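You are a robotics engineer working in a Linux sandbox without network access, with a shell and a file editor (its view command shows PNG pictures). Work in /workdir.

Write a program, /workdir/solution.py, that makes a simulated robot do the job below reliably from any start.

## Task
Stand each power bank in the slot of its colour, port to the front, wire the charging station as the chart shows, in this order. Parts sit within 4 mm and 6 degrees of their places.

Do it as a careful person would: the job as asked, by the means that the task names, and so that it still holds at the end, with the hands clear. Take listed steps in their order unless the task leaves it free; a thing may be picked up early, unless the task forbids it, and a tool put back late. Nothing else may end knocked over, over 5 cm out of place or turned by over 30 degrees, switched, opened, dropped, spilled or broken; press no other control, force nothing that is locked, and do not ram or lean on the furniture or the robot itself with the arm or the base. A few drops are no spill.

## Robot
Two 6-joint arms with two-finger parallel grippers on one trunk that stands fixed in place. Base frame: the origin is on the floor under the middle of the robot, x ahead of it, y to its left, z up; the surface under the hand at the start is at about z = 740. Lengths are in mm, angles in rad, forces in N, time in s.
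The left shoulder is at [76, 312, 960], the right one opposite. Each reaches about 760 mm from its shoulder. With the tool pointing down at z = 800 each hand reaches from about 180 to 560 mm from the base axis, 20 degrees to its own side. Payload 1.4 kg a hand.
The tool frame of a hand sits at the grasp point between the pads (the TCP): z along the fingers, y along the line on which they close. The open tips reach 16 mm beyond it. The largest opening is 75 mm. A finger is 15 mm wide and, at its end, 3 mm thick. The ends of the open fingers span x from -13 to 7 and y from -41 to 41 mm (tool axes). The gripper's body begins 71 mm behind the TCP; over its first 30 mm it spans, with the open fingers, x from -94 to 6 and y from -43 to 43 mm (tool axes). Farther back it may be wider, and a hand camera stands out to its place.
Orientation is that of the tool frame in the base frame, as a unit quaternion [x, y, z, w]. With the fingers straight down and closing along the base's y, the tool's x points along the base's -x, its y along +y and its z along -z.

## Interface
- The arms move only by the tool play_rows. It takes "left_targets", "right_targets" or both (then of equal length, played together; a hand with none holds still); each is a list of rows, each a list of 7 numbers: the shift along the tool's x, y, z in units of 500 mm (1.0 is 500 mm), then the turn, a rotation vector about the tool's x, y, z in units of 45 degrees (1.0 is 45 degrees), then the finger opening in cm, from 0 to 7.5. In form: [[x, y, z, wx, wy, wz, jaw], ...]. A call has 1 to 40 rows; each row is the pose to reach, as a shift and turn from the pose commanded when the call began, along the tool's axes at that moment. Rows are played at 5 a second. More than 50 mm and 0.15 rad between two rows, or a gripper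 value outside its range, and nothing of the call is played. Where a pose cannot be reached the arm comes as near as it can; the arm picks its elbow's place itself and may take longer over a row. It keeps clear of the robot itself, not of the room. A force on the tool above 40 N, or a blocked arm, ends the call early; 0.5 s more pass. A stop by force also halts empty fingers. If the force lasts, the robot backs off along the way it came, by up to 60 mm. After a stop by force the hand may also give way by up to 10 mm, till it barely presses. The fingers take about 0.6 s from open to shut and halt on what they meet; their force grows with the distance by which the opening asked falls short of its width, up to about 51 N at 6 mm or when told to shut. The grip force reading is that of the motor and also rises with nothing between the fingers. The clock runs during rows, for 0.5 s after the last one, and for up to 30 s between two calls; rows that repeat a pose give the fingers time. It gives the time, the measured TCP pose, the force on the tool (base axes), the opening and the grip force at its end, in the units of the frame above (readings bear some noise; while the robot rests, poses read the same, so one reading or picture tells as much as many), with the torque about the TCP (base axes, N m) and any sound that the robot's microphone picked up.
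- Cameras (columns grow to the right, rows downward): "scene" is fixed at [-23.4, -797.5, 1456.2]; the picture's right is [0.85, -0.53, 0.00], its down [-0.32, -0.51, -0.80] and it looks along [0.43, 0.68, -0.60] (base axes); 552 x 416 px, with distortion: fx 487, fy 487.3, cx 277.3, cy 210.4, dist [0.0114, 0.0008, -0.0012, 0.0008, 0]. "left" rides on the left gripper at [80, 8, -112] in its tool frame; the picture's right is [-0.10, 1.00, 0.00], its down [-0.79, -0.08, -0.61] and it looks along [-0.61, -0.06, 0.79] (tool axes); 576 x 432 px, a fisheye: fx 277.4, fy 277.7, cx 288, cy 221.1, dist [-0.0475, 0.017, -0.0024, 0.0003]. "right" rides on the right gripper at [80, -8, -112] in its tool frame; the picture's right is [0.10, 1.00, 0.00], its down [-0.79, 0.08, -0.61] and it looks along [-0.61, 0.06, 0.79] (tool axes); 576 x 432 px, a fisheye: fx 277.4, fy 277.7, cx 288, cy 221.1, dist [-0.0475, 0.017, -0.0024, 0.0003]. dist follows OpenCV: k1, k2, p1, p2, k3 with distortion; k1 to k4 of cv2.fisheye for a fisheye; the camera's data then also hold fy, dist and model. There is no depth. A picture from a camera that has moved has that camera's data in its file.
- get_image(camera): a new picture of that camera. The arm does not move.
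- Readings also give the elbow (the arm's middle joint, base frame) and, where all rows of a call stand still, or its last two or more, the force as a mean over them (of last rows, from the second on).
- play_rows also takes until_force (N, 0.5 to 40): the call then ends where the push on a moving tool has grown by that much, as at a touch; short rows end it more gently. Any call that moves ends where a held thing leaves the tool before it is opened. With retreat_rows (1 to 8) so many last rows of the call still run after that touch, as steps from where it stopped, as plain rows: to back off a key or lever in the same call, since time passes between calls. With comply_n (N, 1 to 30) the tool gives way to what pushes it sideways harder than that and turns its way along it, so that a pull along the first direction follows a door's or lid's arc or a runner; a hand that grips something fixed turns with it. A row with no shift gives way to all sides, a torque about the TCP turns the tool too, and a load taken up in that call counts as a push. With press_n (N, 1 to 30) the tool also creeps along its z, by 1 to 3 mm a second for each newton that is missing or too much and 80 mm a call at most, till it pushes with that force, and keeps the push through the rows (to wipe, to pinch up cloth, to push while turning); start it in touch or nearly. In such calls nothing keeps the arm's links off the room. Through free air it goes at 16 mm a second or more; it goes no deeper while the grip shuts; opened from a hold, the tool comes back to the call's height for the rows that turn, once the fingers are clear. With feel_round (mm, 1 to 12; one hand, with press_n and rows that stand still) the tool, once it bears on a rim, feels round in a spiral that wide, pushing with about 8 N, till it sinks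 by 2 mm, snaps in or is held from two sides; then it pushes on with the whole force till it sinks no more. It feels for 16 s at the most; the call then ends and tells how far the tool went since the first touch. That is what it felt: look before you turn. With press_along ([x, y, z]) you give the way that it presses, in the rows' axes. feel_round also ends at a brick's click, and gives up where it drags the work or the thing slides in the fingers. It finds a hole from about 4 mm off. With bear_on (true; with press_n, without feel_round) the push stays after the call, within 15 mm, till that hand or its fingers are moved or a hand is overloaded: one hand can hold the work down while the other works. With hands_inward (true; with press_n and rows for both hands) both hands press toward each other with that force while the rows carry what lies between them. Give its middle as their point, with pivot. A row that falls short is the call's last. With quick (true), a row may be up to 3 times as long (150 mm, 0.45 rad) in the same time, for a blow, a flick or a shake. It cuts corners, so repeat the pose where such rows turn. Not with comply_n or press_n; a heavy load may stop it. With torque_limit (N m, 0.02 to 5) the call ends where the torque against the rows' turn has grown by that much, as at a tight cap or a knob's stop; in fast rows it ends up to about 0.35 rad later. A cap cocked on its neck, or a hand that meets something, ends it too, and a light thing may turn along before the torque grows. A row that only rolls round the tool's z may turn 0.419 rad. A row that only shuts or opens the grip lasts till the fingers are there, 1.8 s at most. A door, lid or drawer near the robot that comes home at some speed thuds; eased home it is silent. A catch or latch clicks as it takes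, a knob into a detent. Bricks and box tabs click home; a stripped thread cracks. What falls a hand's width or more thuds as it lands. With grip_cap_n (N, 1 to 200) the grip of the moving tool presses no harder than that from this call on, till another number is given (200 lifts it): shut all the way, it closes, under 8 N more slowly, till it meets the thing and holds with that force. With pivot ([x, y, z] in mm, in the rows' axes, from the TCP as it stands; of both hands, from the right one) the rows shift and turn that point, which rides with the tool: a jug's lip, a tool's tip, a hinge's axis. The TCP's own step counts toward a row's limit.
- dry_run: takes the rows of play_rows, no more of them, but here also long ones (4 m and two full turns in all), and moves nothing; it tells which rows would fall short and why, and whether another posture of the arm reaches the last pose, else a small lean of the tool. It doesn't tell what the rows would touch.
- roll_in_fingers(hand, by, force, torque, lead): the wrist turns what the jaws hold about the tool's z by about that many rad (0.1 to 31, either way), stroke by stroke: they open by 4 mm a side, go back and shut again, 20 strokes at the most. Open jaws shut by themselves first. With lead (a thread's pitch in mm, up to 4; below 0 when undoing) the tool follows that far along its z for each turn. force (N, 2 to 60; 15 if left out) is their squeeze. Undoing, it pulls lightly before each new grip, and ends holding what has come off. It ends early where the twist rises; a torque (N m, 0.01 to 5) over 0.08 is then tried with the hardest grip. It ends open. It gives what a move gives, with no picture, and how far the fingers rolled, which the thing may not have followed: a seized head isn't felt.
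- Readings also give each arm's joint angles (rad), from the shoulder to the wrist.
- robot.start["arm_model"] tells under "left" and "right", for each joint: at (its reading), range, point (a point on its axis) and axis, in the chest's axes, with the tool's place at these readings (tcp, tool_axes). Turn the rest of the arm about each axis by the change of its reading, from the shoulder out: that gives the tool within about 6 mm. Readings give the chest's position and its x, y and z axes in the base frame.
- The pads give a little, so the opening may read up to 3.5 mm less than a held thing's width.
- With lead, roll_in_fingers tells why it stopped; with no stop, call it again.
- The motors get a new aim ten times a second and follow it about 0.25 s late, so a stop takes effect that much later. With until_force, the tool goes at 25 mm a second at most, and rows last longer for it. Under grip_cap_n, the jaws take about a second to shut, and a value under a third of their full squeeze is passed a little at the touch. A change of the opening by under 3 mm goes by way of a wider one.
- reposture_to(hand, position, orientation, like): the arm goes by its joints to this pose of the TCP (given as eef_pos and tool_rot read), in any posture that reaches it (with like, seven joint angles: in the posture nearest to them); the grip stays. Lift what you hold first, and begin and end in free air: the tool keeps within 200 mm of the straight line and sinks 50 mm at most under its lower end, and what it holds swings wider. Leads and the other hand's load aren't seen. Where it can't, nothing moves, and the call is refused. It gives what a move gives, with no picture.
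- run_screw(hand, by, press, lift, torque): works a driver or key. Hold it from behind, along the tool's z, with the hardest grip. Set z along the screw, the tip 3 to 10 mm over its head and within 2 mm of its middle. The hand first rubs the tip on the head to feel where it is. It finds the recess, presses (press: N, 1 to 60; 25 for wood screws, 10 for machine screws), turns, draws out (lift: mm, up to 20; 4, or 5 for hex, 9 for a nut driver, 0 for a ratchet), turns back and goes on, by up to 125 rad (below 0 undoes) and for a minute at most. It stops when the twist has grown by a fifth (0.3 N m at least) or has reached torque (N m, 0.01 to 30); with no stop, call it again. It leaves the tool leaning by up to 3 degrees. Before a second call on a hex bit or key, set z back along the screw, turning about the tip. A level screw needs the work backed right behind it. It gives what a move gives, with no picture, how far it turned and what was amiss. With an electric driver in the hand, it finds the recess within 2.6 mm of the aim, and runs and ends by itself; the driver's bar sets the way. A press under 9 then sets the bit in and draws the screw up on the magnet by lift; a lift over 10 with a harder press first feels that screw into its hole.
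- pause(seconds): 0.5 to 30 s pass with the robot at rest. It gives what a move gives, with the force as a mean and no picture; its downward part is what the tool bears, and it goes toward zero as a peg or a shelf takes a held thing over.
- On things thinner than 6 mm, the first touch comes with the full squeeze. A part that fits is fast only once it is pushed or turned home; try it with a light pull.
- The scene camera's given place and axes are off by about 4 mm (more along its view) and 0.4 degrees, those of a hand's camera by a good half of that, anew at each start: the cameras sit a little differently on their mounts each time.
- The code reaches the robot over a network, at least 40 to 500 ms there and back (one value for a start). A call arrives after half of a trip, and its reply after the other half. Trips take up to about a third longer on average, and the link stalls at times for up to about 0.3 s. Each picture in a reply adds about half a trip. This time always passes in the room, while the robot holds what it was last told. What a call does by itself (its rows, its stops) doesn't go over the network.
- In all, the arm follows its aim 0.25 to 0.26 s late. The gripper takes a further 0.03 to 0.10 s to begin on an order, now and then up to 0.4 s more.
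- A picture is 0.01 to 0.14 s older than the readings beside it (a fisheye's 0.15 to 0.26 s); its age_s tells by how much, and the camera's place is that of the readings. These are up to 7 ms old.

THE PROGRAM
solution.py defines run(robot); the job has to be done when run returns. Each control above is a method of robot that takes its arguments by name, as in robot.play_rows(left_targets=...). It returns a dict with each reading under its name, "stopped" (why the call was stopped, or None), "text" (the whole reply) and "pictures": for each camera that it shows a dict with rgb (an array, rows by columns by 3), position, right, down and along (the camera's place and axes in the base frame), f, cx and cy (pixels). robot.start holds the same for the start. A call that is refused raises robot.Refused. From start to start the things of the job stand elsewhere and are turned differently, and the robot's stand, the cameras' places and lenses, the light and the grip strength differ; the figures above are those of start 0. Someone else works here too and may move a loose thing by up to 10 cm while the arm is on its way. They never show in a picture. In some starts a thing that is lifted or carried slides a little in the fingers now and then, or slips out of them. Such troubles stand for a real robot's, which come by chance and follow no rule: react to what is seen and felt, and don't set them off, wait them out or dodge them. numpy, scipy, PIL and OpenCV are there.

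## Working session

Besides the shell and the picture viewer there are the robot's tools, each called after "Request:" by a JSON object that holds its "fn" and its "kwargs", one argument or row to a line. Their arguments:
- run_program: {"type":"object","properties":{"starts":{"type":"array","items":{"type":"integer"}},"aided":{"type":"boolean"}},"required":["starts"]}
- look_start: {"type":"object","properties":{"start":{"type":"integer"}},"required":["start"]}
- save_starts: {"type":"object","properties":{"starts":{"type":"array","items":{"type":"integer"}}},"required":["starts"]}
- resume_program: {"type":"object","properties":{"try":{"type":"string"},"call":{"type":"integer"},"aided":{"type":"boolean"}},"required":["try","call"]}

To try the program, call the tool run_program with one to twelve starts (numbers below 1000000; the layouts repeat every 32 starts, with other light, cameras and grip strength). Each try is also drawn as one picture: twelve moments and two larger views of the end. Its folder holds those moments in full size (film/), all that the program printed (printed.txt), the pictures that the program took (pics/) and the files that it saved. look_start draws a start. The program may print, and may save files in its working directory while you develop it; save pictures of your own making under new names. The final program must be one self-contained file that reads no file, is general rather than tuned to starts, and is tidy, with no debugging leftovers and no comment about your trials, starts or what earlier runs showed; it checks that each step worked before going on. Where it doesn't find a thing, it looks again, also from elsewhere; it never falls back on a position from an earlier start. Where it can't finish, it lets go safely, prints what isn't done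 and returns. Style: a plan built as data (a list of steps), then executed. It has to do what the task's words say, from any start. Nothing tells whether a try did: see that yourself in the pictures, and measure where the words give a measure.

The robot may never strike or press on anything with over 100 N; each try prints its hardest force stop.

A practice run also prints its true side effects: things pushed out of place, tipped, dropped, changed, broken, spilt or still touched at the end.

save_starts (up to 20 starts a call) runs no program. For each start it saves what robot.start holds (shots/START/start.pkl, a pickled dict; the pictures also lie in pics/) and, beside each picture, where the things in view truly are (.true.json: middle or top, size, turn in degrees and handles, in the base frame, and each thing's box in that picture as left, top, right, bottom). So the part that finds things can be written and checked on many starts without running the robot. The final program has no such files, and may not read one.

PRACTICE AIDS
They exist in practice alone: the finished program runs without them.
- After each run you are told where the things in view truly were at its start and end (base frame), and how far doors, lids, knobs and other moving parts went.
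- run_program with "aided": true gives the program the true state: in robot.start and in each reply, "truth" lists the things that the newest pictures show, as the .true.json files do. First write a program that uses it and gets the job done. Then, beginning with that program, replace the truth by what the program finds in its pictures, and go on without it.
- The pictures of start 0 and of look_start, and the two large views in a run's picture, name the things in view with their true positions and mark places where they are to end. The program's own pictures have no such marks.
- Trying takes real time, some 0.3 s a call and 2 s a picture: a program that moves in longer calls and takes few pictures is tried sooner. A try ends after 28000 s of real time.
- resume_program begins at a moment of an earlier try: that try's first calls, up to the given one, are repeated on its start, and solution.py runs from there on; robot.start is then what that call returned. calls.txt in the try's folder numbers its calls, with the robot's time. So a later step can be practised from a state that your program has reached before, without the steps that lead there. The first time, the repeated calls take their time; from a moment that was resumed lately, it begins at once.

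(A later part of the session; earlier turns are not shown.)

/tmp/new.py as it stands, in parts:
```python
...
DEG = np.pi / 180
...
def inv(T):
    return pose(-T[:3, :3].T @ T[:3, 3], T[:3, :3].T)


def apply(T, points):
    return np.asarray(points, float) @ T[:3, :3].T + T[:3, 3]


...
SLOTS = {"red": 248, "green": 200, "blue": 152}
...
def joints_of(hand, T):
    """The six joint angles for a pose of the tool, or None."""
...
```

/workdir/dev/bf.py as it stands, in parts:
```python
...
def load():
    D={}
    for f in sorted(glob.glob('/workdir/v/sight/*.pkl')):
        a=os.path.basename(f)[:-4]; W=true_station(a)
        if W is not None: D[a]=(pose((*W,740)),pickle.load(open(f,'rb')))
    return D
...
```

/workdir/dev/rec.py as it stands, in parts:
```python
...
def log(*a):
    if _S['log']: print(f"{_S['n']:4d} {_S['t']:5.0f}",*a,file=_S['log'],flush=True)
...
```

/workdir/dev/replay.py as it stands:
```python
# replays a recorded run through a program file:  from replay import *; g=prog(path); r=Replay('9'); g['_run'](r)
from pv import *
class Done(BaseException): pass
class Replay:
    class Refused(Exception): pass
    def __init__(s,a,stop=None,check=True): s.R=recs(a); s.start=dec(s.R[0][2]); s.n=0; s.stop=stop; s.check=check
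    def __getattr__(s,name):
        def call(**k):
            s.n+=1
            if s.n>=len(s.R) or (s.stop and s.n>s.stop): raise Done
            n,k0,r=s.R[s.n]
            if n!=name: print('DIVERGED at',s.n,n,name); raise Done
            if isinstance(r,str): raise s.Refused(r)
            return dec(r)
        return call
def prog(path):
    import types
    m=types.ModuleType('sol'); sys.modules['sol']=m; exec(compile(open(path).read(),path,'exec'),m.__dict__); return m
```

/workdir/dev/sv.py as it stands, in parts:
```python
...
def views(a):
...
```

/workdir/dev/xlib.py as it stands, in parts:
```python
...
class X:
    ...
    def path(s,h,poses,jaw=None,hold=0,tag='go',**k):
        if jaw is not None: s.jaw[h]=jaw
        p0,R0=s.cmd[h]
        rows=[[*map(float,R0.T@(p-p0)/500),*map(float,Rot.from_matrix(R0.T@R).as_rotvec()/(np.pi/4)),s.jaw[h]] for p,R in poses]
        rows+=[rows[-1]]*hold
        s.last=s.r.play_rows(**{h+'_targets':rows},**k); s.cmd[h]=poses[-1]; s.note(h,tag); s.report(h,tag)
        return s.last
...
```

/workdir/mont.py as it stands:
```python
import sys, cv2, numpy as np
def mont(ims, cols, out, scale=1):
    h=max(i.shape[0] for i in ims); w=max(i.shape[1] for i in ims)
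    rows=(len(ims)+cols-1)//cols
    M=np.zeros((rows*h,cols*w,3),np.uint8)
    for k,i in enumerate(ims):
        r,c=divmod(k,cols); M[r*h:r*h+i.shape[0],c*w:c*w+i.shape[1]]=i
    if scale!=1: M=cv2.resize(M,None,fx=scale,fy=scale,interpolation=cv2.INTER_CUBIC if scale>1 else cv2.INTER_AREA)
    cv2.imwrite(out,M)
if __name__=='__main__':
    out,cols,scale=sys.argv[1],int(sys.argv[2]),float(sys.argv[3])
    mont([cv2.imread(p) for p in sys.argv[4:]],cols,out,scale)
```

Request:
{"fn": "run_program", "kwargs": {
  "starts": [1012,1013,1014,1015,1021,1024,1025,1026,1028,1030,1031,1043],
  "aided": true
}}

```text
start 1012: the program ran to its end; ended at 722 s after 290 calls; force stops 0; side effects: none; picture: runs/029_start1012/film.png
truly, at the start (base frame, mm): power bank middle [471.0, 500.0, 768.0], turned -74.0 degrees; power bank middle [515.0, 597.0, 768.0], turned -25.0 degrees; power bank middle [382.0, 336.0, 768.0], turned -88.0 degrees; red lead middle [312.0, 522.0, 742.0]; large plug middle [336.0, 425.0, 744.0], turned -154.0 degrees; small plug middle [372.0, 444.0, 744.0], turned -154.0 degrees; green lead middle [344.0, -366.0, 743.0]; large plug middle [383.0, -274.0, 744.0], turned -11.0 degrees; small plug middle [343.0, -267.0, 745.0], turned -12.0 degrees; blue lead middle [536.0, 520.0, 742.0]; large plug middle [523.0, 418.0, 744.0], turned -161.0 degrees; small plug middle [560.0, 432.0, 744.0], turned -161.0 degrees; yellow lead middle [337.0, -285.0, 742.0]; large plug middle [401.0, -209.0, 744.0], turned -28.0 degrees; small plug middle [366.0, -191.0, 744.0], turned -28.0 degrees; black lead middle [722.0, -302.0, 742.0]
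truly, at the end (base frame, mm): power bank middle [511.0, 357.0, 774.0], turned -90.0 degrees; power bank middle [511.0, 310.0, 774.0], turned -90.0 degrees; power bank middle [511.0, 262.0, 774.0], turned -90.0 degrees; red lead middle [362.0, 270.0, 756.0]; large plug middle [447.0, 186.0, 772.0], turned -90.0 degrees; small plug middle [447.0, 357.0, 774.0], turned -89.0 degrees; green lead middle [360.0, 229.0, 757.0]; large plug middle [447.0, 148.0, 772.0], turned -90.0 degrees; small plug middle [447.0, 310.0, 774.0], turned -90.0 degrees; blue lead middle [360.0, 191.0, 754.0]; large plug middle [447.0, 110.0, 772.0], turned -90.0 degrees; small plug middle [447.0, 261.0, 774.0], turned -90.0 degrees; yellow lead middle [416.0, -6.0, 753.0]; large plug middle [447.0, 72.0, 772.0], turned -90.0 degrees; small plug middle [446.0, -55.0, 772.0], turned -90.0 degrees; black lead middle [364.0, -56.0, 753.0]

start 1013: the program ran to its end; ended at 727 s after 312 calls; force stops 0; side effects: none; picture: runs/029_start1013/film.png
truly, at the start (base frame, mm): power bank middle [483.0, 490.0, 768.0], turned -89.0 degrees; power bank middle [454.0, 573.0, 768.0], turned 119.0 degrees; power bank middle [479.0, 426.0, 768.0], turned -112.0 degrees; red lead middle [273.0, 392.0, 742.0]; large plug middle [261.0, 293.0, 744.0], turned -175.0 degrees; small plug middle [301.0, 298.0, 744.0], turned -175.0 degrees; green lead middle [414.0, -261.0, 742.0]; large plug middle [378.0, -169.0, 744.0], turned 33.0 degrees; small plug middle [345.0, -192.0, 744.0], turned 33.0 degrees; blue lead middle [673.0, 502.0, 742.0]; large plug middle [654.0, 404.0, 744.0], turned -179.0 degrees; yellow lead middle [519.0, -349.0, 742.0]; large plug middle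 [498.0, -252.0, 744.0], turned 24.0 degrees; small plug middle [461.0, -269.0, 744.0], turned 24.0 degrees; black lead middle [645.0, -316.0, 742.0]; round plug middle [641.0, -217.0, 745.0], turned 14.0 degrees
truly, at the end (base frame, mm): power bank middle [510.0, 357.0, 774.0], turned -90.0 degrees; power bank middle [511.0, 310.0, 774.0], turned -89.0 degrees; power bank middle [511.0, 262.0, 774.0], turned -89.0 degrees; red lead middle [361.0, 270.0, 756.0]; large plug middle [447.0, 186.0, 772.0], turned -90.0 degrees; small plug middle [446.0, 357.0, 774.0], turned -89.0 degrees; green lead middle [359.0, 230.0, 758.0]; large plug middle [447.0, 148.0, 772.0], turned -90.0 degrees; small plug middle [446.0, 309.0, 774.0], turned -89.0 degrees; blue lead middle [359.0, 181.0, 755.0]; large plug middle [447.0, 110.0, 772.0], turned -90.0 degrees; small plug middle [447.0, 261.0, 774.0], turned -89.0 degrees; yellow lead middle [416.0, -5.0, 753.0]; large plug middle [447.0, 72.0, 772.0], turned -90.0 degrees; small plug middle [446.0, -55.0, 772.0], turned -90.0 degrees; black lead middle [364.0, -56.0, 753.0]
Trouble: out of the right arm's reach.

start 1014: the program ran to its end; ended at 705 s after 289 calls; force stops 0; side effects: none; picture: runs/029_start1014/film.png
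truly, at the start (base frame, mm): power bank middle [495.0, 287.0, 768.0], turned -90.0 degrees; power bank middle [517.0, 397.0, 768.0], turned 120.0 degrees; power bank middle [472.0, 225.0, 768.0], turned -101.0 degrees; red lead middle [357.0, 184.0, 742.0]; large plug middle [335.0, 87.0, 744.0], turned 179.0 degrees; small plug middle [375.0, 87.0, 744.0], turned 179.0 degrees; green lead middle [394.0, -438.0, 742.0]; large plug middle [392.0, -338.0, 744.0], turned 13.0 degrees; small plug middle [353.0, -348.0, 744.0], turned 13.0 degrees; blue lead middle [682.0, 325.0, 742.0]; yellow lead middle [443.0, -542.0, 742.0]; large plug middle [500.0, -461.0, 744.0], turned -23.0 degrees; small plug middle [463.0, -446.0, 744.0], turned -23.0 degrees; black lead middle [531.0, -553.0, 742.0]; round plug middle [595.0, -477.0, 745.0], turned -29.0 degrees; round plug middle [561.0, -458.0, 745.0], turned -29.0 degrees
truly, at the end (base frame, mm): power bank middle [510.0, 158.0, 774.0], turned -89.0 degrees; power bank middle [511.0, 110.0, 774.0], turned -90.0 degrees; power bank middle [511.0, 61.0, 774.0], turned -90.0 degrees; red lead middle [361.0, 70.0, 757.0]; large plug middle [447.0, -14.0, 772.0], turned -90.0 degrees; small plug middle [446.0, 157.0, 774.0], turned -89.0 degrees; green lead middle [360.0, 32.0, 758.0]; large plug middle [447.0, -52.0, 772.0], turned -90.0 degrees; small plug middle [447.0, 111.0, 774.0], turned -90.0 degrees; blue lead middle [358.0, -17.0, 755.0]; large plug middle [446.0, -90.0, 772.0], turned -91.0 degrees; small plug middle [447.0, 61.0, 773.0], turned -90.0 degrees; yellow lead middle [415.0, -198.0, 752.0]; large plug middle [447.0, -128.0, 772.0], turned -90.0 degrees; small plug middle [446.0, -255.0, 772.0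], turned -90.0 degrees; black lead middle [364.0, -254.0, 753.0]

start 1015: the program ran to its end; ended at 1613 s after 631 calls; force stops 1, the hardest at 40 N; side effects: none; picture: runs/029_start1015/film.png
truly, at the start (base frame, mm): power bank middle [517.0, 297.0, 768.0], turned -78.0 degrees; power bank middle [491.0, 418.0, 768.0], turned 102.0 degrees; power bank middle [538.0, 210.0, 768.0], turned -98.0 degrees; red lead middle [303.0, 258.0, 742.0]; large plug middle [332.0, 163.0, 744.0], turned -152.0 degrees; small plug middle [367.0, 183.0, 744.0], turned -152.0 degrees; green lead middle [397.0, -547.0, 743.0]; large plug middle [462.0, -470.0, 745.0], turned -29.0 degrees; small plug middle [423.0, -452.0, 744.0], turned -27.0 degrees; blue lead middle [676.0, 350.0, 742.0]; large plug middle [635.0, 259.0, 744.0], turned 167.0 degrees; small plug middle [674.0, 251.0, 744.0], turned 167.0 degrees; yellow lead middle [470.0, -480.0, 742.0]; large plug middle [466.0, -381.0, 744.0], turned 14.0 degrees; small plug middle [428.0, -392.0, 744.0], turned 13.0 degrees; black lead middle [726.0, -454.0, 742.0]
truly, at the end (base frame, mm): power bank middle [561.0, 158.0, 774.0], turned -89.0 degrees; power bank middle [561.0, 109.0, 774.0], turned -90.0 degrees; power bank middle [561.0, 62.0, 774.0], turned -90.0 degrees; red lead middle [411.0, 69.0, 757.0]; large plug middle [497.0, -14.0, 772.0], turned -90.0 degrees; small plug middle [497.0, 157.0, 774.0], turned -89.0 degrees; green lead middle [409.0, 29.0, 757.0]; large plug middle [497.0, -52.0, 772.0], turned -90.0 degrees; small plug middle [496.0, 109.0, 774.0], turned -90.0 degrees; blue lead middle [408.0, -16.0, 755.0]; large plug middle [497.0, -90.0, 772.0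], turned -92.0 degrees; small plug middle [497.0, 63.0, 774.0], turned -90.0 degrees; yellow lead middle [465.0, -202.0, 753.0]; large plug middle [497.0, -128.0, 772.0], turned -90.0 degrees; small plug middle [496.0, -255.0, 772.0], turned -90.0 degrees; black lead middle [414.0, -255.0, 753.0]
Trouble: stopped in row 1 (left hand): the force on the tool passed its limit at 40 N (the readings are from after the stop); the commanded pose is now the measured one.
Trouble: not all plugs were home.
Trouble: not all plugs were home.
Trouble: not all plugs were home.
Trouble: not all plugs were home.
Trouble: not all plugs were home.
Trouble: not all plugs were home.
Trouble: not all plugs were home.
Trouble: not all plugs were home.
Trouble: not all plugs were home.
Trouble: not all plugs were home.
Trouble: not all plugs were home.
Trouble: not all plugs were home.
Not done: the plugs weren't all seen to be fully home.

start 1021: the program ran to its end; ended at 761 s after 310 calls; force stops 0; side effects: none; picture: runs/029_start1021/film.png
truly, at the start (base frame, mm): power bank middle [489.0, 382.0, 768.0], turned 13.0 degrees; power bank middle [463.0, 478.0, 768.0], turned -79.0 degrees; power bank middle [533.0, 289.0, 768.0], turned -76.0 degrees; red lead middle [418.0, 297.0, 742.0]; large plug middle [388.0, 202.0, 744.0], turned 174.0 degrees; small plug middle [427.0, 199.0, 744.0], turned 174.0 degrees; green lead middle [463.0, -349.0, 743.0]; large plug middle [478.0, -257.0, 744.0], turned -11.0 degrees; small plug middle [439.0, -251.0, 744.0], turned -11.0 degrees; blue lead middle [694.0, 394.0, 742.0]; large plug middle [668.0, 298.0, 744.0], turned 176.0 degrees; small plug middle [707.0, 297.0, 744.0], turned 176.0 degrees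; yellow lead middle [416.0, -408.0, 742.0]; large plug middle [465.0, -321.0, 744.0], turned -18.0 degrees; small plug middle [427.0, -310.0, 744.0], turned -18.0 degrees; black lead middle [702.0, -500.0, 742.0]
truly, at the end (base frame, mm): power bank middle [561.0, 208.0, 774.0], turned -89.0 degrees; power bank middle [561.0, 160.0, 774.0], turned -90.0 degrees; power bank middle [560.0, 111.0, 774.0], turned -90.0 degrees; red lead middle [411.0, 120.0, 757.0]; large plug middle [497.0, 36.0, 772.0], turned -90.0 degrees; small plug middle [496.0, 207.0, 774.0], turned -89.0 degrees; green lead middle [411.0, 71.0, 757.0]; large plug middle [497.0, -2.0, 772.0], turned -90.0 degrees; small plug middle [496.0, 160.0, 774.0], turned -90.0 degrees; blue lead middle [408.0, 33.0, 756.0]; large plug middle [497.0, -39.0, 773.0], turned -92.0 degrees; small plug middle [496.0, 111.0, 774.0], turned -90.0 degrees; yellow lead middle [465.0, -154.0, 753.0]; large plug middle [497.0, -78.0, 772.0], turned -90.0 degrees; small plug middle [496.0, -205.0, 772.0], turned -90.0 degrees; black lead middle [428.0, -213.0, 752.0]

start 1024: the program ran to its end; ended at 654 s after 291 calls; force stops 0; side effects: none; picture: runs/029_start1024/film.png
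truly, at the start (base frame, mm): power bank middle [499.0, 347.0, 768.0], turned -74.0 degrees; power bank middle [460.0, 429.0, 768.0], turned 89.0 degrees; power bank middle [503.0, 289.0, 768.0], turned -94.0 degrees; red lead middle [357.0, 272.0, 742.0]; large plug middle [297.0, 193.0, 744.0], turned 155.0 degrees; small plug middle [334.0, 177.0, 744.0], turned 155.0 degrees; green lead middle [249.0, -351.0, 742.0]; large plug middle [304.0, -268.0, 744.0], turned -22.0 degrees; small plug middle [266.0, -254.0, 744.0], turned -22.0 degrees; blue lead middle [591.0, 350.0, 742.0]; large plug middle [610.0, 252.0, 744.0], turned -157.0 degrees; small plug middle [647.0, 269.0, 744.0], turned -157.0 degrees; yellow lead middle [488.0, -461.0, 742.0]; large plug middle [516.0, -366.0, 744.0], turned -5.0 degrees; small plug middle [476.0, -364.0, 744.0], turned -5.0 degrees; black lead middle [607.0, -523.0, 742.0]
truly, at the end (base frame, mm): power bank middle [510.0, 208.0, 774.0], turned -89.0 degrees; power bank middle [510.0, 160.0, 774.0], turned -89.0 degrees; power bank middle [510.0, 112.0, 774.0], turned -90.0 degrees; red lead middle [361.0, 120.0, 757.0]; large plug middle [447.0, 36.0, 772.0], turned -90.0 degrees; small plug middle [446.0, 208.0, 774.0], turned -89.0 degrees; green lead middle [359.0, 80.0, 757.0]; large plug middle [447.0, -2.0, 772.0], turned -90.0 degrees; small plug middle [446.0, 159.0, 774.0], turned -89.0 degrees; blue lead middle [358.0, 32.0, 755.0]; large plug middle [447.0, -40.0, 772.0], turned -90.0 degrees; small plug middle [446.0, 111.0, 774.0], turned -90.0 degrees; yellow lead middle [415.0, -152.0, 752.0]; large plug middle [447.0, -78.0, 771.0], turned -90.0 degrees; small plug middle [445.0, -205.0, 772.0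], turned -90.0 degrees; black lead middle [364.0, -205.0, 752.0]

start 1025: the program ran to its end; ended at 708 s after 293 calls; force stops 0; side effects: none; picture: runs/029_start1025/film.png
truly, at the start (base frame, mm): power bank middle [520.0, 439.0, 768.0], turned -103.0 degrees; power bank middle [520.0, 520.0, 768.0], turned 112.0 degrees; power bank middle [505.0, 364.0, 768.0], turned -97.0 degrees; red lead middle [361.0, 365.0, 742.0]; large plug middle [347.0, 266.0, 744.0], turned -176.0 degrees; small plug middle [387.0, 270.0, 744.0], turned -176.0 degrees; green lead middle [372.0, -278.0, 742.0]; large plug middle [397.0, -182.0, 744.0], turned -3.0 degrees; small plug middle [357.0, -181.0, 744.0], turned -3.0 degrees; blue lead middle [624.0, 431.0, 742.0]; large plug middle [624.0, 332.0, 744.0], turned -168.0 degrees; small plug middle [663.0, 341.0, 744.0], turned -168.0 degrees; yellow lead middle [474.0, -352.0, 742.0]; large plug middle [491.0, -254.0, 744.0], turned 1.0 degrees; small plug middle [452.0, -256.0, 744.0], turned 1.0 degrees; black lead middle [594.0, -393.0, 742.0]
truly, at the end (base frame, mm): power bank middle [510.0, 260.0, 774.0], turned -90.0 degrees; power bank middle [511.0, 212.0, 774.0], turned -89.0 degrees; red lead middle [361.0, 219.0, 757.0]; large plug middle [447.0, 136.0, 772.0], turned -90.0 degrees; green lead middle [360.0, 179.0, 757.0]; large plug middle [447.0, 98.0, 772.0], turned -90.0 degrees; blue lead middle [359.0, 131.0, 755.0]; large plug middle [447.0, 60.0, 772.0], turned -90.0 degrees; yellow lead middle [415.0, -54.0, 753.0]; large plug middle [447.0, 22.0, 772.0], turned -90.0 degrees; small plug middle [446.0, -105.0, 772.0], turned -90.0 degrees; black lead middle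 [364.0, -105.0, 753.0]; round plug middle [447.0, -202.0, 772.0], turned -90.0 degrees; round plug middle [447.0, -16.0, 772.0], turned -90.0 degrees

start 1026: the program ran to its end; ended at 788 s after 317 calls; force stops 0; side effects: none; picture: runs/029_start1026/film.png
truly, at the start (base frame, mm): power bank middle [474.0, 491.0, 768.0], turned -73.0 degrees; power bank middle [515.0, 616.0, 768.0], turned 173.0 degrees; power bank middle [479.0, 431.0, 768.0], turned -99.0 degrees; red lead middle [252.0, 470.0, 742.0]; large plug middle [277.0, 373.0, 744.0], turned -154.0 degrees; small plug middle [312.0, 392.0, 744.0], turned -154.0 degrees; green lead middle [257.0, -310.0, 742.0]; large plug middle [334.0, -247.0, 744.0], turned -39.0 degrees; small plug middle [302.0, -222.0, 744.0], turned -39.0 degrees; blue lead middle [626.0, 399.0, 742.0]; large plug middle [643.0, 300.0, 744.0], turned -159.0 degrees; small plug middle [680.0, 316.0, 744.0], turned -159.0 degrees; yellow lead middle [431.0, -195.0, 742.0]; large plug middle [419.0, -96.0, 744.0], turned 19.0 degrees; small plug middle [381.0, -110.0, 744.0], turned 19.0 degrees; black lead middle [696.0, -222.0, 742.0]
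truly, at the end (base frame, mm): power bank middle [511.0, 358.0, 774.0], turned -89.0 degrees; power bank middle [511.0, 309.0, 774.0], turned -90.0 degrees; power bank middle [511.0, 262.0, 774.0], turned -89.0 degrees; red lead middle [361.0, 269.0, 756.0]; large plug middle [447.0, 186.0, 772.0], turned -90.0 degrees; small plug middle [447.0, 357.0, 774.0], turned -89.0 degrees; green lead middle [360.0, 230.0, 757.0]; large plug middle [447.0, 148.0, 772.0], turned -90.0 degrees; small plug middle [447.0, 309.0, 774.0], turned -90.0 degrees; blue lead middle [359.0, 181.0, 755.0]; large plug middle [447.0, 110.0, 772.0], turned -90.0 degrees; small plug middle [446.0, 261.0, 773.0], turned -89.0 degrees; yellow lead middle [416.0, -8.0, 754.0]; large plug middle [447.0, 71.0, 772.0], turned -89.0 degrees; small plug middle [446.0, -55.0, 772.0], turned -90.0 degrees; black lead middle [394.0, -62.0, 752.0]

start 1028: the program ran to its end; ended at 737 s after 322 calls; force stops 0; side effects: none; picture: runs/029_start1028/film.png
truly, at the start (base frame, mm): power bank middle [533.0, 354.0, 768.0], turned -89.0 degrees; power bank middle [588.0, 465.0, 768.0], turned -95.0 degrees; power bank middle [420.0, 195.0, 768.0], turned -103.0 degrees; red lead middle [425.0, 353.0, 742.0]; large plug middle [359.0, 279.0, 744.0], turned 150.0 degrees; small plug middle [394.0, 260.0, 744.0], turned 150.0 degrees; green lead middle [421.0, -416.0, 743.0]; large plug middle [391.0, -321.0, 745.0], turned 28.0 degrees; small plug middle [354.0, -344.0, 744.0], turned 33.0 degrees; blue lead middle [697.0, 298.0, 742.0]; large plug middle [650.0, 210.0, 744.0], turned 163.0 degrees; small plug middle [689.0, 200.0, 744.0], turned 163.0 degrees;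 yellow lead middle [433.0, -357.0, 742.0]; large plug middle [458.0, -261.0, 744.0], turned 3.0 degrees; small plug middle [416.0, -259.0, 744.0], turned -4.0 degrees; black lead middle [659.0, -444.0, 742.0]
truly, at the end (base frame, mm): power bank middle [561.0, 208.0, 774.0], turned -90.0 degrees; power bank middle [560.0, 160.0, 774.0], turned -89.0 degrees; power bank middle [561.0, 112.0, 774.0], turned -89.0 degrees; red lead middle [412.0, 122.0, 756.0]; large plug middle [497.0, 36.0, 772.0], turned -90.0 degrees; small plug middle [497.0, 207.0, 774.0], turned -89.0 degrees; green lead middle [423.0, 80.0, 755.0]; large plug middle [497.0, -2.0, 772.0], turned -90.0 degrees; small plug middle [496.0, 159.0, 774.0], turned -89.0 degrees; blue lead middle [409.0, 43.0, 756.0]; large plug middle [497.0, -40.0, 772.0], turned -90.0 degrees; small plug middle [496.0, 111.0, 774.0], turned -89.0 degrees; yellow lead middle [465.0, -152.0, 753.0]; large plug middle [497.0, -78.0, 772.0], turned -90.0 degrees; small plug middle [496.0, -205.0, 772.0], turned -90.0 degrees; black lead middle [414.0, -205.0, 753.0]

start 1030: the program ran to its end; ended at 755 s after 339 calls; force stops 0; side effects: none; picture: runs/029_start1030/film.png
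truly, at the start (base frame, mm): power bank middle [551.0, 330.0, 768.0], turned -92.0 degrees; power bank middle [551.0, 413.0, 768.0], turned -173.0 degrees; power bank middle [442.0, 181.0, 768.0], turned -80.0 degrees; red lead middle [303.0, 308.0, 742.0]; large plug middle [323.0, 210.0, 744.0], turned -157.0 degrees; small plug middle [359.0, 227.0, 744.0], turned -157.0 degrees; green lead middle [395.0, -409.0, 742.0]; large plug middle [449.0, -326.0, 744.0], turned -22.0 degrees; small plug middle [412.0, -312.0, 744.0], turned -22.0 degrees; blue lead middle [664.0, 291.0, 742.0]; large plug middle [648.0, 192.0, 744.0], turned -177.0 degrees; small plug middle [688.0, 195.0, 744.0], turned -177.0 degrees; yellow lead middle [569.0, -502.0, 745.0]; large plug middle [562.0, -403.0, 745.0], turned 14.0 degrees; small plug middle [523.0, -416.0, 745.0], turned 15.0 degrees; black lead middle [600.0, -492.0, 743.0]
truly, at the end (base frame, mm): power bank middle [561.0, 207.0, 774.0], turned -90.0 degrees; power bank middle [561.0, 160.0, 774.0], turned -90.0 degrees; power bank middle [561.0, 112.0, 774.0], turned -90.0 degrees; red lead middle [411.0, 119.0, 756.0]; large plug middle [497.0, 36.0, 772.0], turned -90.0 degrees; small plug middle [497.0, 207.0, 774.0], turned -90.0 degrees; green lead middle [410.0, 81.0, 757.0]; large plug middle [497.0, -2.0, 772.0], turned -90.0 degrees; small plug middle [497.0, 160.0, 774.0], turned -90.0 degrees; blue lead middle [408.0, 42.0, 757.0]; large plug middle [497.0, -40.0, 772.0], turned -90.0 degrees; small plug middle [496.0, 111.0, 774.0], turned -89.0 degrees; yellow lead middle [463.0, -147.0, 753.0]; large plug middle [497.0, -78.0, 772.0], turned -90.0 degrees; small plug middle [496.0, -205.0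, 772.0], turned -90.0 degrees; black lead middle [413.0, -204.0, 758.0]

start 1031: the program ran to its end; ended at 619 s after 275 calls; force stops 0; side effects: none; picture: runs/029_start1031/film.png
truly, at the start (base frame, mm): power bank middle [560.0, 295.0, 768.0], turned -88.0 degrees; power bank middle [539.0, 386.0, 768.0], turned 12.0 degrees; power bank middle [554.0, 209.0, 768.0], turned -105.0 degrees; red lead middle [481.0, 220.0, 742.0]; large plug middle [442.0, 130.0, 744.0], turned 165.0 degrees; small plug middle [481.0, 121.0, 744.0], turned 165.0 degrees; green lead middle [398.0, -420.0, 742.0]; large plug middle [453.0, -338.0, 744.0], turned -23.0 degrees; small plug middle [416.0, -324.0, 744.0], turned -23.0 degrees; blue lead middle [724.0, 307.0, 742.0]; large plug middle [716.0, 207.0, 744.0], turned -173.0 degrees; small plug middle [755.0, 213.0, 744.0], turned -173.0 degrees; yellow lead middle [568.0, -575.0, 742.0]; large plug middle [556.0, -476.0, 744.0], turned 19.0 degrees; small plug middle [519.0, -490.0, 744.0], turned 18.0 degrees; black lead middle [579.0, -491.0, 742.0]
truly, at the end (base frame, mm): power bank middle [560.0, 158.0, 774.0], turned -89.0 degrees; power bank middle [560.0, 109.0, 774.0], turned -90.0 degrees; power bank middle [561.0, 62.0, 774.0], turned -90.0 degrees; red lead middle [411.0, 67.0, 757.0]; large plug middle [497.0, -14.0, 772.0], turned -90.0 degrees; small plug middle [496.0, 157.0, 774.0], turned -89.0 degrees; green lead middle [409.0, 30.0, 757.0]; large plug middle [497.0, -52.0, 772.0], turned -90.0 degrees; small plug middle [496.0, 109.0, 774.0], turned -89.0 degrees; blue lead middle [408.0, -16.0, 754.0]; large plug middle [497.0, -90.0, 771.0], turned -90.0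 degrees; small plug middle [497.0, 62.0, 773.0], turned -90.0 degrees; yellow lead middle [465.0, -201.0, 752.0]; large plug middle [497.0, -128.0, 772.0], turned -90.0 degrees; small plug middle [496.0, -255.0, 772.0], turned -90.0 degrees; black lead middle [423.0, -269.0, 751.0]
Trouble: the left arm fell short.

start 1043: the program ran to its end; ended at 734 s after 316 calls; force stops 0; side effects: none; picture: runs/029_start1043/film.png
truly, at the start (base frame, mm): power bank middle [539.0, 336.0, 768.0], turned -84.0 degrees; power bank middle [569.0, 462.0, 768.0], turned 15.0 degrees; power bank middle [550.0, 279.0, 768.0], turned -87.0 degrees; red lead middle [358.0, 352.0, 742.0]; large plug middle [375.0, 254.0, 744.0], turned -158.0 degrees; small plug middle [411.0, 270.0, 744.0], turned -158.0 degrees; green lead middle [441.0, -475.0, 743.0]; large plug middle [392.0, -388.0, 745.0], turned 43.0 degrees; small plug middle [361.0, -417.0, 744.0], turned 38.0 degrees; blue lead middle [654.0, 339.0, 742.0]; large plug middle [662.0, 240.0, 744.0], turned -163.0 degrees; small plug middle [700.0, 252.0, 744.0], turned -163.0 degrees; yellow lead middle [450.0, -408.0, 742.0]; large plug middle [494.0, -320.0, 744.0], turned -13.0 degrees; small plug middle [455.0, -309.0, 744.0], turned -15.0 degrees; black lead middle [697.0, -496.0, 742.0]
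truly, at the end (base frame, mm): power bank middle [561.0, 208.0, 774.0], turned -89.0 degrees; power bank middle [561.0, 160.0, 774.0], turned -90.0 degrees; power bank middle [560.0, 112.0, 774.0], turned -90.0 degrees; red lead middle [411.0, 120.0, 756.0]; large plug middle [497.0, 36.0, 772.0], turned -90.0 degrees; small plug middle [496.0, 207.0, 774.0], turned -89.0 degrees; green lead middle [444.0, 74.0, 764.0]; large plug middle [497.0, -2.0, 772.0], turned 90.0 degrees; small plug middle [497.0, 160.0, 774.0], turned 90.0 degrees; blue lead middle [408.0, 32.0, 755.0]; large plug middle [497.0, -40.0, 772.0], turned -90.0 degrees; small plug middle [496.0, 111.0, 774.0], turned -90.0 degrees; yellow lead middle [418.0, -142.0, 754.0]; large plug middle [497.0, -78.0, 771.0], turned -90.0 degrees; small plug middle [496.0, -205.0, 771.0], turned -91.0 degrees; black lead middle [431.0, -216.0, 754.0]
Trouble: the black round plug has slid in the fingers.
```

```bash
cd /workdir; grep -n "see_gap\|press_home\|TROUBLE\|STOPPED\|HEARD" runs/029_start1015/log.txt | sed -n 1,110p | cut -c1-170
```

```text
72:  98   233 STOPPED stopped in row 1 (left hand): the force on the tool passed its limit at 40 N (the readings are from after the stop); the commanded pose is now the m
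73: 100   235 TROUBLE in grip : stopped in row 1 (left hand): the force on the tool passed its limit at 40 N (the readings are from after the stop); the commanded pose is
88: 113   270 HEARD snap
102: 129   309 HEARD snap
118: 146   356 HEARD snap
132: 163   400 HEARD snap
155: 186   471 HEARD snap
172: 205   523 HEARD snap
188: 223   581 HEARD snap
202: 240   625 STOPPED stopped in row 9 (right hand): the arm was blocked; the commanded pose is now the measured one
203: 240   625 HEARD snap
228: 270   710 HEARD snap
242: 286   750 HEARD snap
246: 292   764 see_gap red bank 0.5 st True
247: 292   764 see_gap green bank 1.1 st True
249: 294   768 see_gap blue bank None st True
251: 296   772 see_gap blue bank None st True
253: 298   777 see_gap blue bank 2.6 st True
254: 298   777 press_home blue small plug
258: 305   797 STOPPED stopped in row 9 (left hand): the arm was blocked; the commanded pose is now the measured one
262: 312   808 see_gap hub 1 -0.6 st True
263: 312   808 see_gap hub 2 -0.4 st True
265: 315   820 see_gap hub 3 0.1 st True
266: 315   820 see_gap hub DOCK -0.3 st True
267: 315   820 see_gap hub IN -0.2 st True
269: 317   824 see_gap dock -0.5 st True
270: 317   824 see_gap supply -0.1 st True
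273: 320   834 see_gap red bank None st True
275: 322   838 see_gap red bank 0.9 st True
276: 322   838 see_gap green bank 1.0 st True
278: 324   843 see_gap blue bank None st True
280: 326   847 see_gap blue bank 3.3 st True
282: 328   852 see_gap blue bank None st True
283: 328   852 press_home blue small plug
287: 335   872 STOPPED stopped in row 9 (left hand): the arm was blocked; the commanded pose is now the measured one
291: 342   883 see_gap hub 1 -0.5 st True
292: 342   883 see_gap hub 2 -0.6 st True
294: 345   895 see_gap hub 3 -0.0 st True
295: 345   895 see_gap hub DOCK -0.4 st True
296: 345   895 see_gap hub IN 0.1 st True
298: 347   899 see_gap dock -0.9 st True
299: 347   899 see_gap supply -0.2 st True
302: 350   909 see_gap red bank 0.9 st True
303: 350   909 see_gap green bank 1.2 st True
305: 352   913 see_gap blue bank None st True
307: 354   917 see_gap blue bank None st True
309: 356   922 see_gap blue bank None st True
310: 356   922 press_home blue small plug
314: 363   942 STOPPED stopped in row 9 (left hand): the arm was blocked; the commanded pose is now the measured one
318: 370   953 see_gap hub 1 -0.5 st True
319: 370   953 see_gap hub 2 -0.5 st True
321: 373   965 see_gap hub 3 -0.1 st True
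322: 373   965 see_gap hub DOCK -0.3 st True
323: 373   965 see_gap hub IN 0.1 st True
325: 375   968 see_gap dock -0.6 st True
326: 375   968 see_gap supply -0.4 st True
329: 378   979 see_gap red bank 0.6 st True
330: 378   979 see_gap green bank 0.7 st True
332: 380   983 see_gap blue bank None st True
334: 382   986 see_gap blue bank None st True
336: 384   991 see_gap blue bank None st True
337: 384   991 press_home blue small plug
341: 391  1012 STOPPED stopped in row 9 (left hand): the arm was blocked; the commanded pose is now the measured one
345: 398  1023 see_gap hub 1 -0.6 st True
346: 398  1023 see_gap hub 2 -0.6 st True
348: 401  1035 see_gap hub 3 -0.1 st True
349: 401  1035 see_gap hub DOCK -0.4 st True
350: 401  1035 see_gap hub IN -0.1 st True
352: 403  1039 see_gap dock -0.6 st True
353: 403  1039 see_gap supply -0.2 st True
356: 406  1049 see_gap red bank 0.8 st True
357: 406  1049 see_gap green bank 1.4 st True
359: 408  1053 see_gap blue bank None st True
361: 410  1057 see_gap blue bank None st True
363: 412  1062 see_gap blue bank None st True
364: 412  1062 press_home blue small plug
368: 419  1082 STOPPED stopped in row 10 (left hand): the arm was blocked; the commanded pose is now the measured one
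372: 426  1093 see_gap hub 1 -0.6 st True
373: 426  1093 see_gap hub 2 -0.6 st True
375: 429  1105 see_gap hub 3 -0.1 st True
376: 429  1105 see_gap hub DOCK -0.3 st True
377: 429  1105 see_gap hub IN -0.3 st True
379: 431  1109 see_gap dock -0.6 st True
380: 431  1109 see_gap supply -0.4 st True
383: 434  1120 see_gap red bank 0.6 st True
384: 434  1120 see_gap green bank 0.9 st True
386: 436  1123 see_gap blue bank None st True
388: 438  1127 see_gap blue bank None st True
390: 440  1132 see_gap blue bank None st True
391: 440  1132 press_home blue small plug
395: 447  1152 STOPPED stopped in row 9 (left hand): the arm was blocked; the commanded pose is now the measured one
399: 454  1164 see_gap hub 1 -0.6 st True
400: 454  1164 see_gap hub 2 -0.5 st True
402: 457  1176 see_gap hub 3 -0.2 st True
403: 457  1176 see_gap hub DOCK -0.4 st True
404: 457  1176 see_gap hub IN -0.1 st True
406: 459  1180 see_gap dock -0.6 st True
407: 459  1180 see_gap supply -0.4 st True
410: 462  1190 see_gap red bank 0.8 st True
411: 462  1190 see_gap green bank 1.3 st True
413: 464  1194 see_gap blue bank None st True
415: 466  1198 see_gap blue bank None st True
417: 468  1202 see_gap blue bank None st True
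418: 468  1202 press_home blue small plug
422: 475  1223 STOPPED stopped in row 10 (left hand): the arm was blocked; the commanded pose is now the measured one
426: 482  1234 see_gap hub 1 -0.4 st True
427: 482  1234 see_gap hub 2 -0.5 st True
429: 485  1246 see_gap hub 3 0.0 st True
430: 485  1246 see_gap hub DOCK -0.1 st True
431: 485  1246 see_gap hub IN -0.0 st True
```

View /workdir/runs/029_start1015/film.png

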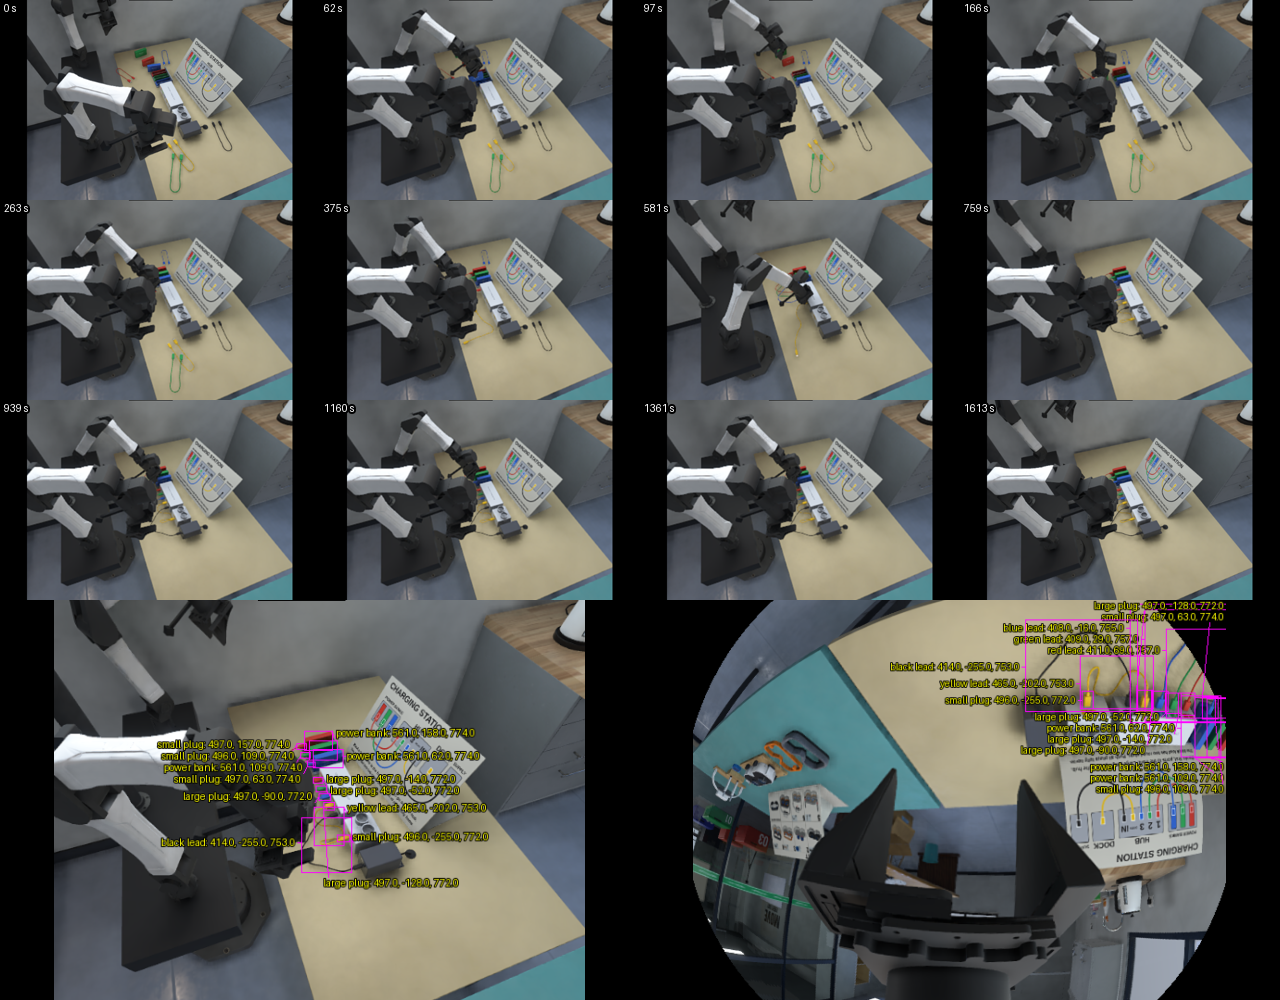

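```bash
cd /workdir; python3 dev/pv.py 29_1015 3 2.2 170,120,410,320 292 294 296 298 324 326; grep -h see_gap runs/029_start*/log.txt runs/026*/log.txt runs/025*/log.txt | awk '{k=$4" "$5; if($5!~/[a-zA-Z]/ && $4!="hub")k=$4; n[k]++; if($0~/None/)z[k]++} END{for(k in n)print k,n[k],z[k]+0}'; for d in runs/029_start*; do echo $d $(grep see_gap $d/log.txt | head -16 | sed 's/.*see_gap //; s/ st True//; s/ bank/B/; s/hub /h/' | tr '\n' '|'); done
```

```text
supply 35 0
hub 1 35 0
hub 2 35 0
hub 3 35 0
blue bank 67 40
dock 35 0
hub IN 35 0
green bank 36 0
dock None 1 1
hub DOCK 35 0
red bank 41 6
runs/029_start1012 redB -1.1|greenB -1.0|blueB -0.1|h1 -0.2|h2 0.0|h3 -0.2|hDOCK -0.3|hIN -0.1|dock -0.7|supply -0.2|
runs/029_start1013 redB 0.0|greenB -0.4|blueB -0.4|h1 -0.2|h2 -0.5|h3 -0.5|hDOCK -0.4|hIN -0.2|dock None|dock -0.4|supply -0.1|
runs/029_start1014 redB -0.1|greenB -0.6|blueB 0.6|h1 -0.3|h2 -0.4|h3 0.8|hDOCK -0.4|hIN -0.2|dock -0.5|supply -0.2|
runs/029_start1015 redB 0.5|greenB 1.1|blueB None|blueB None|blueB 2.6|h1 -0.6|h2 -0.4|h3 0.1|hDOCK -0.3|hIN -0.2|dock -0.5|supply -0.1|redB None|redB 0.9|greenB 1.0|blueB None|
runs/029_start1021 redB 1.1|greenB 1.3|blueB None|blueB 1.4|h1 -0.5|h2 -0.3|h3 -0.7|hDOCK -0.5|hIN -0.5|dock -0.5|supply -0.1|
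runs/029_start1024 redB -0.5|greenB -0.2|blueB None|blueB 0.0|h1 -0.7|h2 -0.6|h3 -0.4|hDOCK 0.5|hIN 0.1|dock 0.4|supply 0.1|
runs/029_start1025 redB 0.0|greenB 0.1|blueB -0.6|h1 -0.6|h2 -0.4|h3 -0.4|hDOCK -0.4|hIN 0.1|dock -0.1|supply -0.2|
runs/029_start1026 redB -0.9|greenB -0.9|blueB 0.2|h1 -0.2|h2 -0.6|h3 -0.6|hDOCK -0.2|hIN -0.0|dock -0.6|supply -0.4|
runs/029_start1028 redB 0.4|greenB 1.3|blueB None|blueB 1.1|h1 -0.5|h2 -0.1|h3 -0.6|hDOCK -0.3|hIN -0.3|dock -0.5|supply -0.7|
runs/029_start1030 redB 0.9|greenB 1.1|blueB 1.0|h1 -0.3|h2 -0.5|h3 -0.5|hDOCK -0.3|hIN -0.1|dock -0.7|supply -0.4|
runs/029_start1031 redB 1.1|greenB 1.0|blueB None|blueB 1.5|h1 -0.4|h2 -0.6|h3 0.4|hDOCK -0.4|hIN -0.0|dock -0.4|supply -0.2|
runs/029_start1043 redB None|redB None|redB -0.5|greenB 1.4|blueB 1.1|h1 -0.5|h2 -0.7|h3 -0.3|hDOCK 0.4|hIN -0.1|dock -0.3|supply -1.8|
```

View /workdir/v/a.png

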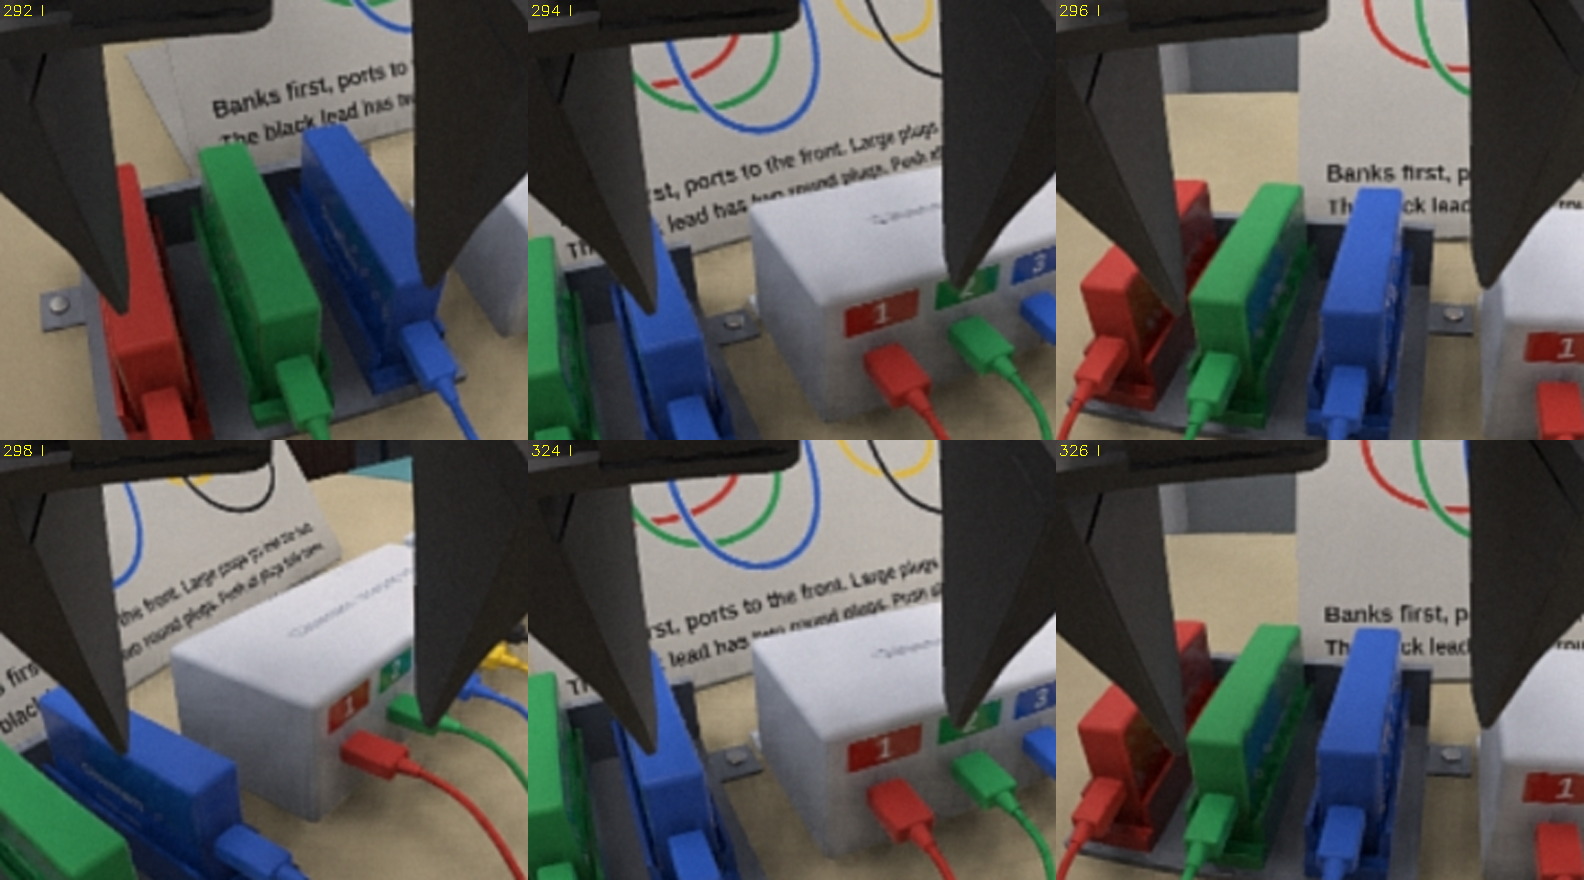

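```bash
cd /workdir; for d in runs/025_start* runs/026_start* runs/028*; do echo $d $(head -1 $d/log.txt | cut -c20-34) $(grep see_gap $d/log.txt | head -16 | grep bank| sed 's/.*see_gap //; s/ st True//; s/ bank/B/; s/hub /h/' | tr '\n' '|'); done
cat > /tmp/t.py <<'EOF'
import sys; sys.path.insert(0,'/workdir/dev')
from replay import *
import re
m=prog('/tmp/new.py'); globals().update({k:v for k,v in m.__dict__.items() if not k.startswith('__')})
np.set_printoptions(precision=0,suppress=True,linewidth=200)
for d in sorted(glob.glob('/workdir/runs/02[5689]_start*')):
    V={}; f=open(d+'/views.pkl','rb')
    while True:
        try: n,v=pickle.load(f); V[n]=v
        except Exception: break
    s=''
    for l in [l for l in open(d+'/log.txt') if 'see_gap' in l and 'bank' in l][:5]:
        n=int(l.split()[0]); v=V[n]; ink=l.split()[3]; e=apply(inv(v['W']),v['camera'][:3,3])-[-26,SLOTS[ink],34]
        s+=f" {ink[0]} {l.split()[5]:>4} el{np.arctan2(e[2],-e[0])/DEG:.0f} y{e[1]:.0f} e{joints_of(v['hand'],v['tool'])[2]/DEG:.0f}|"
    if s: print(d[-14:],v['W'][:2,3],s)
EOF
python3 /tmp/t.py
```

```text
runs/025_start111 [451.4 -38.3 73 redB -0.6|greenB 0.6|blueB None|blueB 0.4|
runs/025_start140 [452.6 -43.3 73 redB -0.6|greenB 0.8|blueB None|blueB 0.5|
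runs/025_start171 [456.2 58.9 73 redB -0.8|greenB -0.5|blueB 0.6|
runs/025_start206 [453.6 13. 74 redB -0.3|greenB -0.1|blueB 1.2|
runs/025_start241 [453.6 69.1 73 redB -0.6|greenB -0.5|blueB -0.5|
runs/025_start274 [508.5 1.2 74 redB None|redB None|redB -0.3|greenB 2.0|greenB 1.1|blueB 0.8|
runs/025_start308 [450.4 118.2 73 redB -0.8|greenB -0.6|blueB -0.3|
runs/025_start341 [463.2 106.6 74 redB -0.3|greenB -0.7|blueB -0.3|
runs/025_start374 [461.1 -79.1 74 redB -0.3|greenB 0.1|blueB 0.5|
runs/025_start408 [507.5 -18.3 74 redB 1.1|greenB 1.2|blueB None|blueB 1.0|
runs/025_start441 [507.4 -30.6 74 redB 0.7|greenB 1.0|blueB 0.8|
runs/025_start474 [455.4 -40.6 74 redB -0.5|greenB 0.1|blueB None|blueB 0.2|
runs/026_start64 [454.5 -42.7 73
runs/026_start66 [457.2 130.3 74
runs/026_start67 [456.4 3. 74
runs/026_start72 [457.4 -84.1 74
runs/026_start77 [513.7 54.3 74
runs/026_start80 [507.6 119. 74
runs/026_start87 [521.3 -98.3 74
runs/026_start91 [448. 62.6 73
runs/026_start92 [462.7 18.1 74
runs/026_start93 [507.4 -37.7 74
runs/026_start94 [513.3 4. 74
runs/026_start95 [460.9 14.3 74
runs/028_start1003 [453.3 53.2 74 redB -0.6|greenB -0.3|blueB -0.2|
runs/028_start1011 [488.9 -48.7 73 redB 1.8|redB -0.4|greenB -0.6|blueB 1.5|
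s/025_start111 [449. -35.]  r -0.6 el78 y-20 e65| g  0.6 el78 y28 e65| b None el64 y-2 e80| b  0.4 el77 y-6 e62|
s/025_start140 [450. -43.]  r -0.6 el79 y-20 e60| g  0.8 el79 y28 e60| b None el63 y-2 e78| b  0.5 el78 y-5 e58|
s/025_start171 [455.  59.]  r -0.8 el77 y-20 e69| g -0.5 el77 y28 e69| b  0.6 el77 y-19 e60|
s/025_start206 [457.  20.]  r -0.3 el78 y-23 e67| g -0.1 el78 y25 e67| b  1.2 el78 y-18 e50|
s/025_start241 [451.  70.]  r -0.6 el78 y-25 e73| g -0.5 el78 y23 e73| b -0.5 el79 y-20 e64|
s/025_start274 [507.  -0.]  r None el63 y-17 e76| r None el63 y-36 e78| r -0.3 el67 y60 e78| g  2.0 el62 y-14 e71| g  1.1 el63 y-31 e75|
s/025_start308 [448. 120.]  r -0.8 el77 y-23 e73| g -0.6 el77 y25 e73| b -0.3 el77 y-21 e71|
s/025_start341 [461. 105.]  r -0.3 el77 y-22 e64| g -0.7 el77 y26 e64| b -0.3 el77 y-22 e61|
s/025_start374 [459. -79.]  r -0.3 el79 y-19 e51| g  0.1 el79 y29 e51| b  0.5 el64 y1 e68|
s/025_start408 [504. -22.]  r  1.1 el63 y-12 e79| g  1.2 el63 y36 e79| b None el64 y-4 e62| b  1.0 el63 y-19 e70|
s/025_start441 [508. -27.]  r  0.7 el63 y-14 e76| g  1.0 el63 y34 e76| b  0.8 el64 y-3 e59|
s/025_start474 [470. -26.]  r -0.5 el79 y-19 e57| g  0.1 el79 y29 e57| b None el64 y-2 e76| b  0.2 el78 y-3 e54|
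/028_start1003 [454.  58.]  r -0.6 el78 y-22 e68| g -0.3 el78 y26 e68| b -0.2 el78 y-21 e59|
/028_start1011 [481. -57.]  r  1.8 el63 y-14 e76| r -0.4 el77 y-12 e47| g -0.6 el77 y36 e47| b  1.5 el62 y-6 e60|
/029_start1012 [461. 109.]  r -1.1 el78 y-22 e66| g -1.0 el78 y26 e66| b -0.1 el78 y-23 e62|
/029_start1013 [460. 110.]  r  0.0 el76 y-24 e67| g -0.4 el76 y24 e67| b -0.4 el77 y-21 e62|
/029_start1014 [461. -90.]  r -0.1 el79 y-15 e42| g -0.6 el79 y33 e42| b  0.6 el64 y3 e62|
/029_start1015 [511. -90.]  r  0.5 el64 y-8 e63| g  1.1 el64 y40 e63| b None el49 y12 e80| b None el48 y-26 e79| b  2.6 el59 y103 e87|
/029_start1021 [510. -40.]  r  1.1 el63 y-12 e72| g  1.3 el63 y36 e72| b None el64 y-3 e53| b  1.4 el63 y-20 e63|
/029_start1024 [460. -40.]  r -0.5 el78 y-16 e56| g -0.2 el78 y32 e56| b None el64 y0 e75| b  0.0 el78 y-3 e53|
/029_start1025 [461.  60.]  r  0.0 el78 y-27 e65| g  0.1 el78 y21 e65| b -0.6 el78 y69 e65|
/029_start1026 [461. 110.]  r -0.9 el77 y-23 e66| g -0.9 el77 y25 e66| b  0.2 el78 y-24 e63|
/029_start1028 [510. -40.]  r  0.4 el63 y-14 e72| g  1.3 el63 y34 e72| b None el64 y-3 e54| b  1.1 el63 y-20 e62|
/029_start1030 [511. -40.]  r  0.9 el63 y-10 e71| g  1.1 el63 y38 e71| b  1.0 el64 y-3 e53|
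/029_start1031 [511. -90.]  r  1.1 el63 y-11 e63| g  1.0 el63 y37 e63| b None el49 y10 e80| b  1.5 el62 y-18 e50|
/029_start1043 [511. -39.]  r None el63 y-14 e71| r None el64 y-31 e75| r -0.5 el68 y61 e76| g  1.4 el63 y-9 e64| b  1.1 el63 y39 e64|
```

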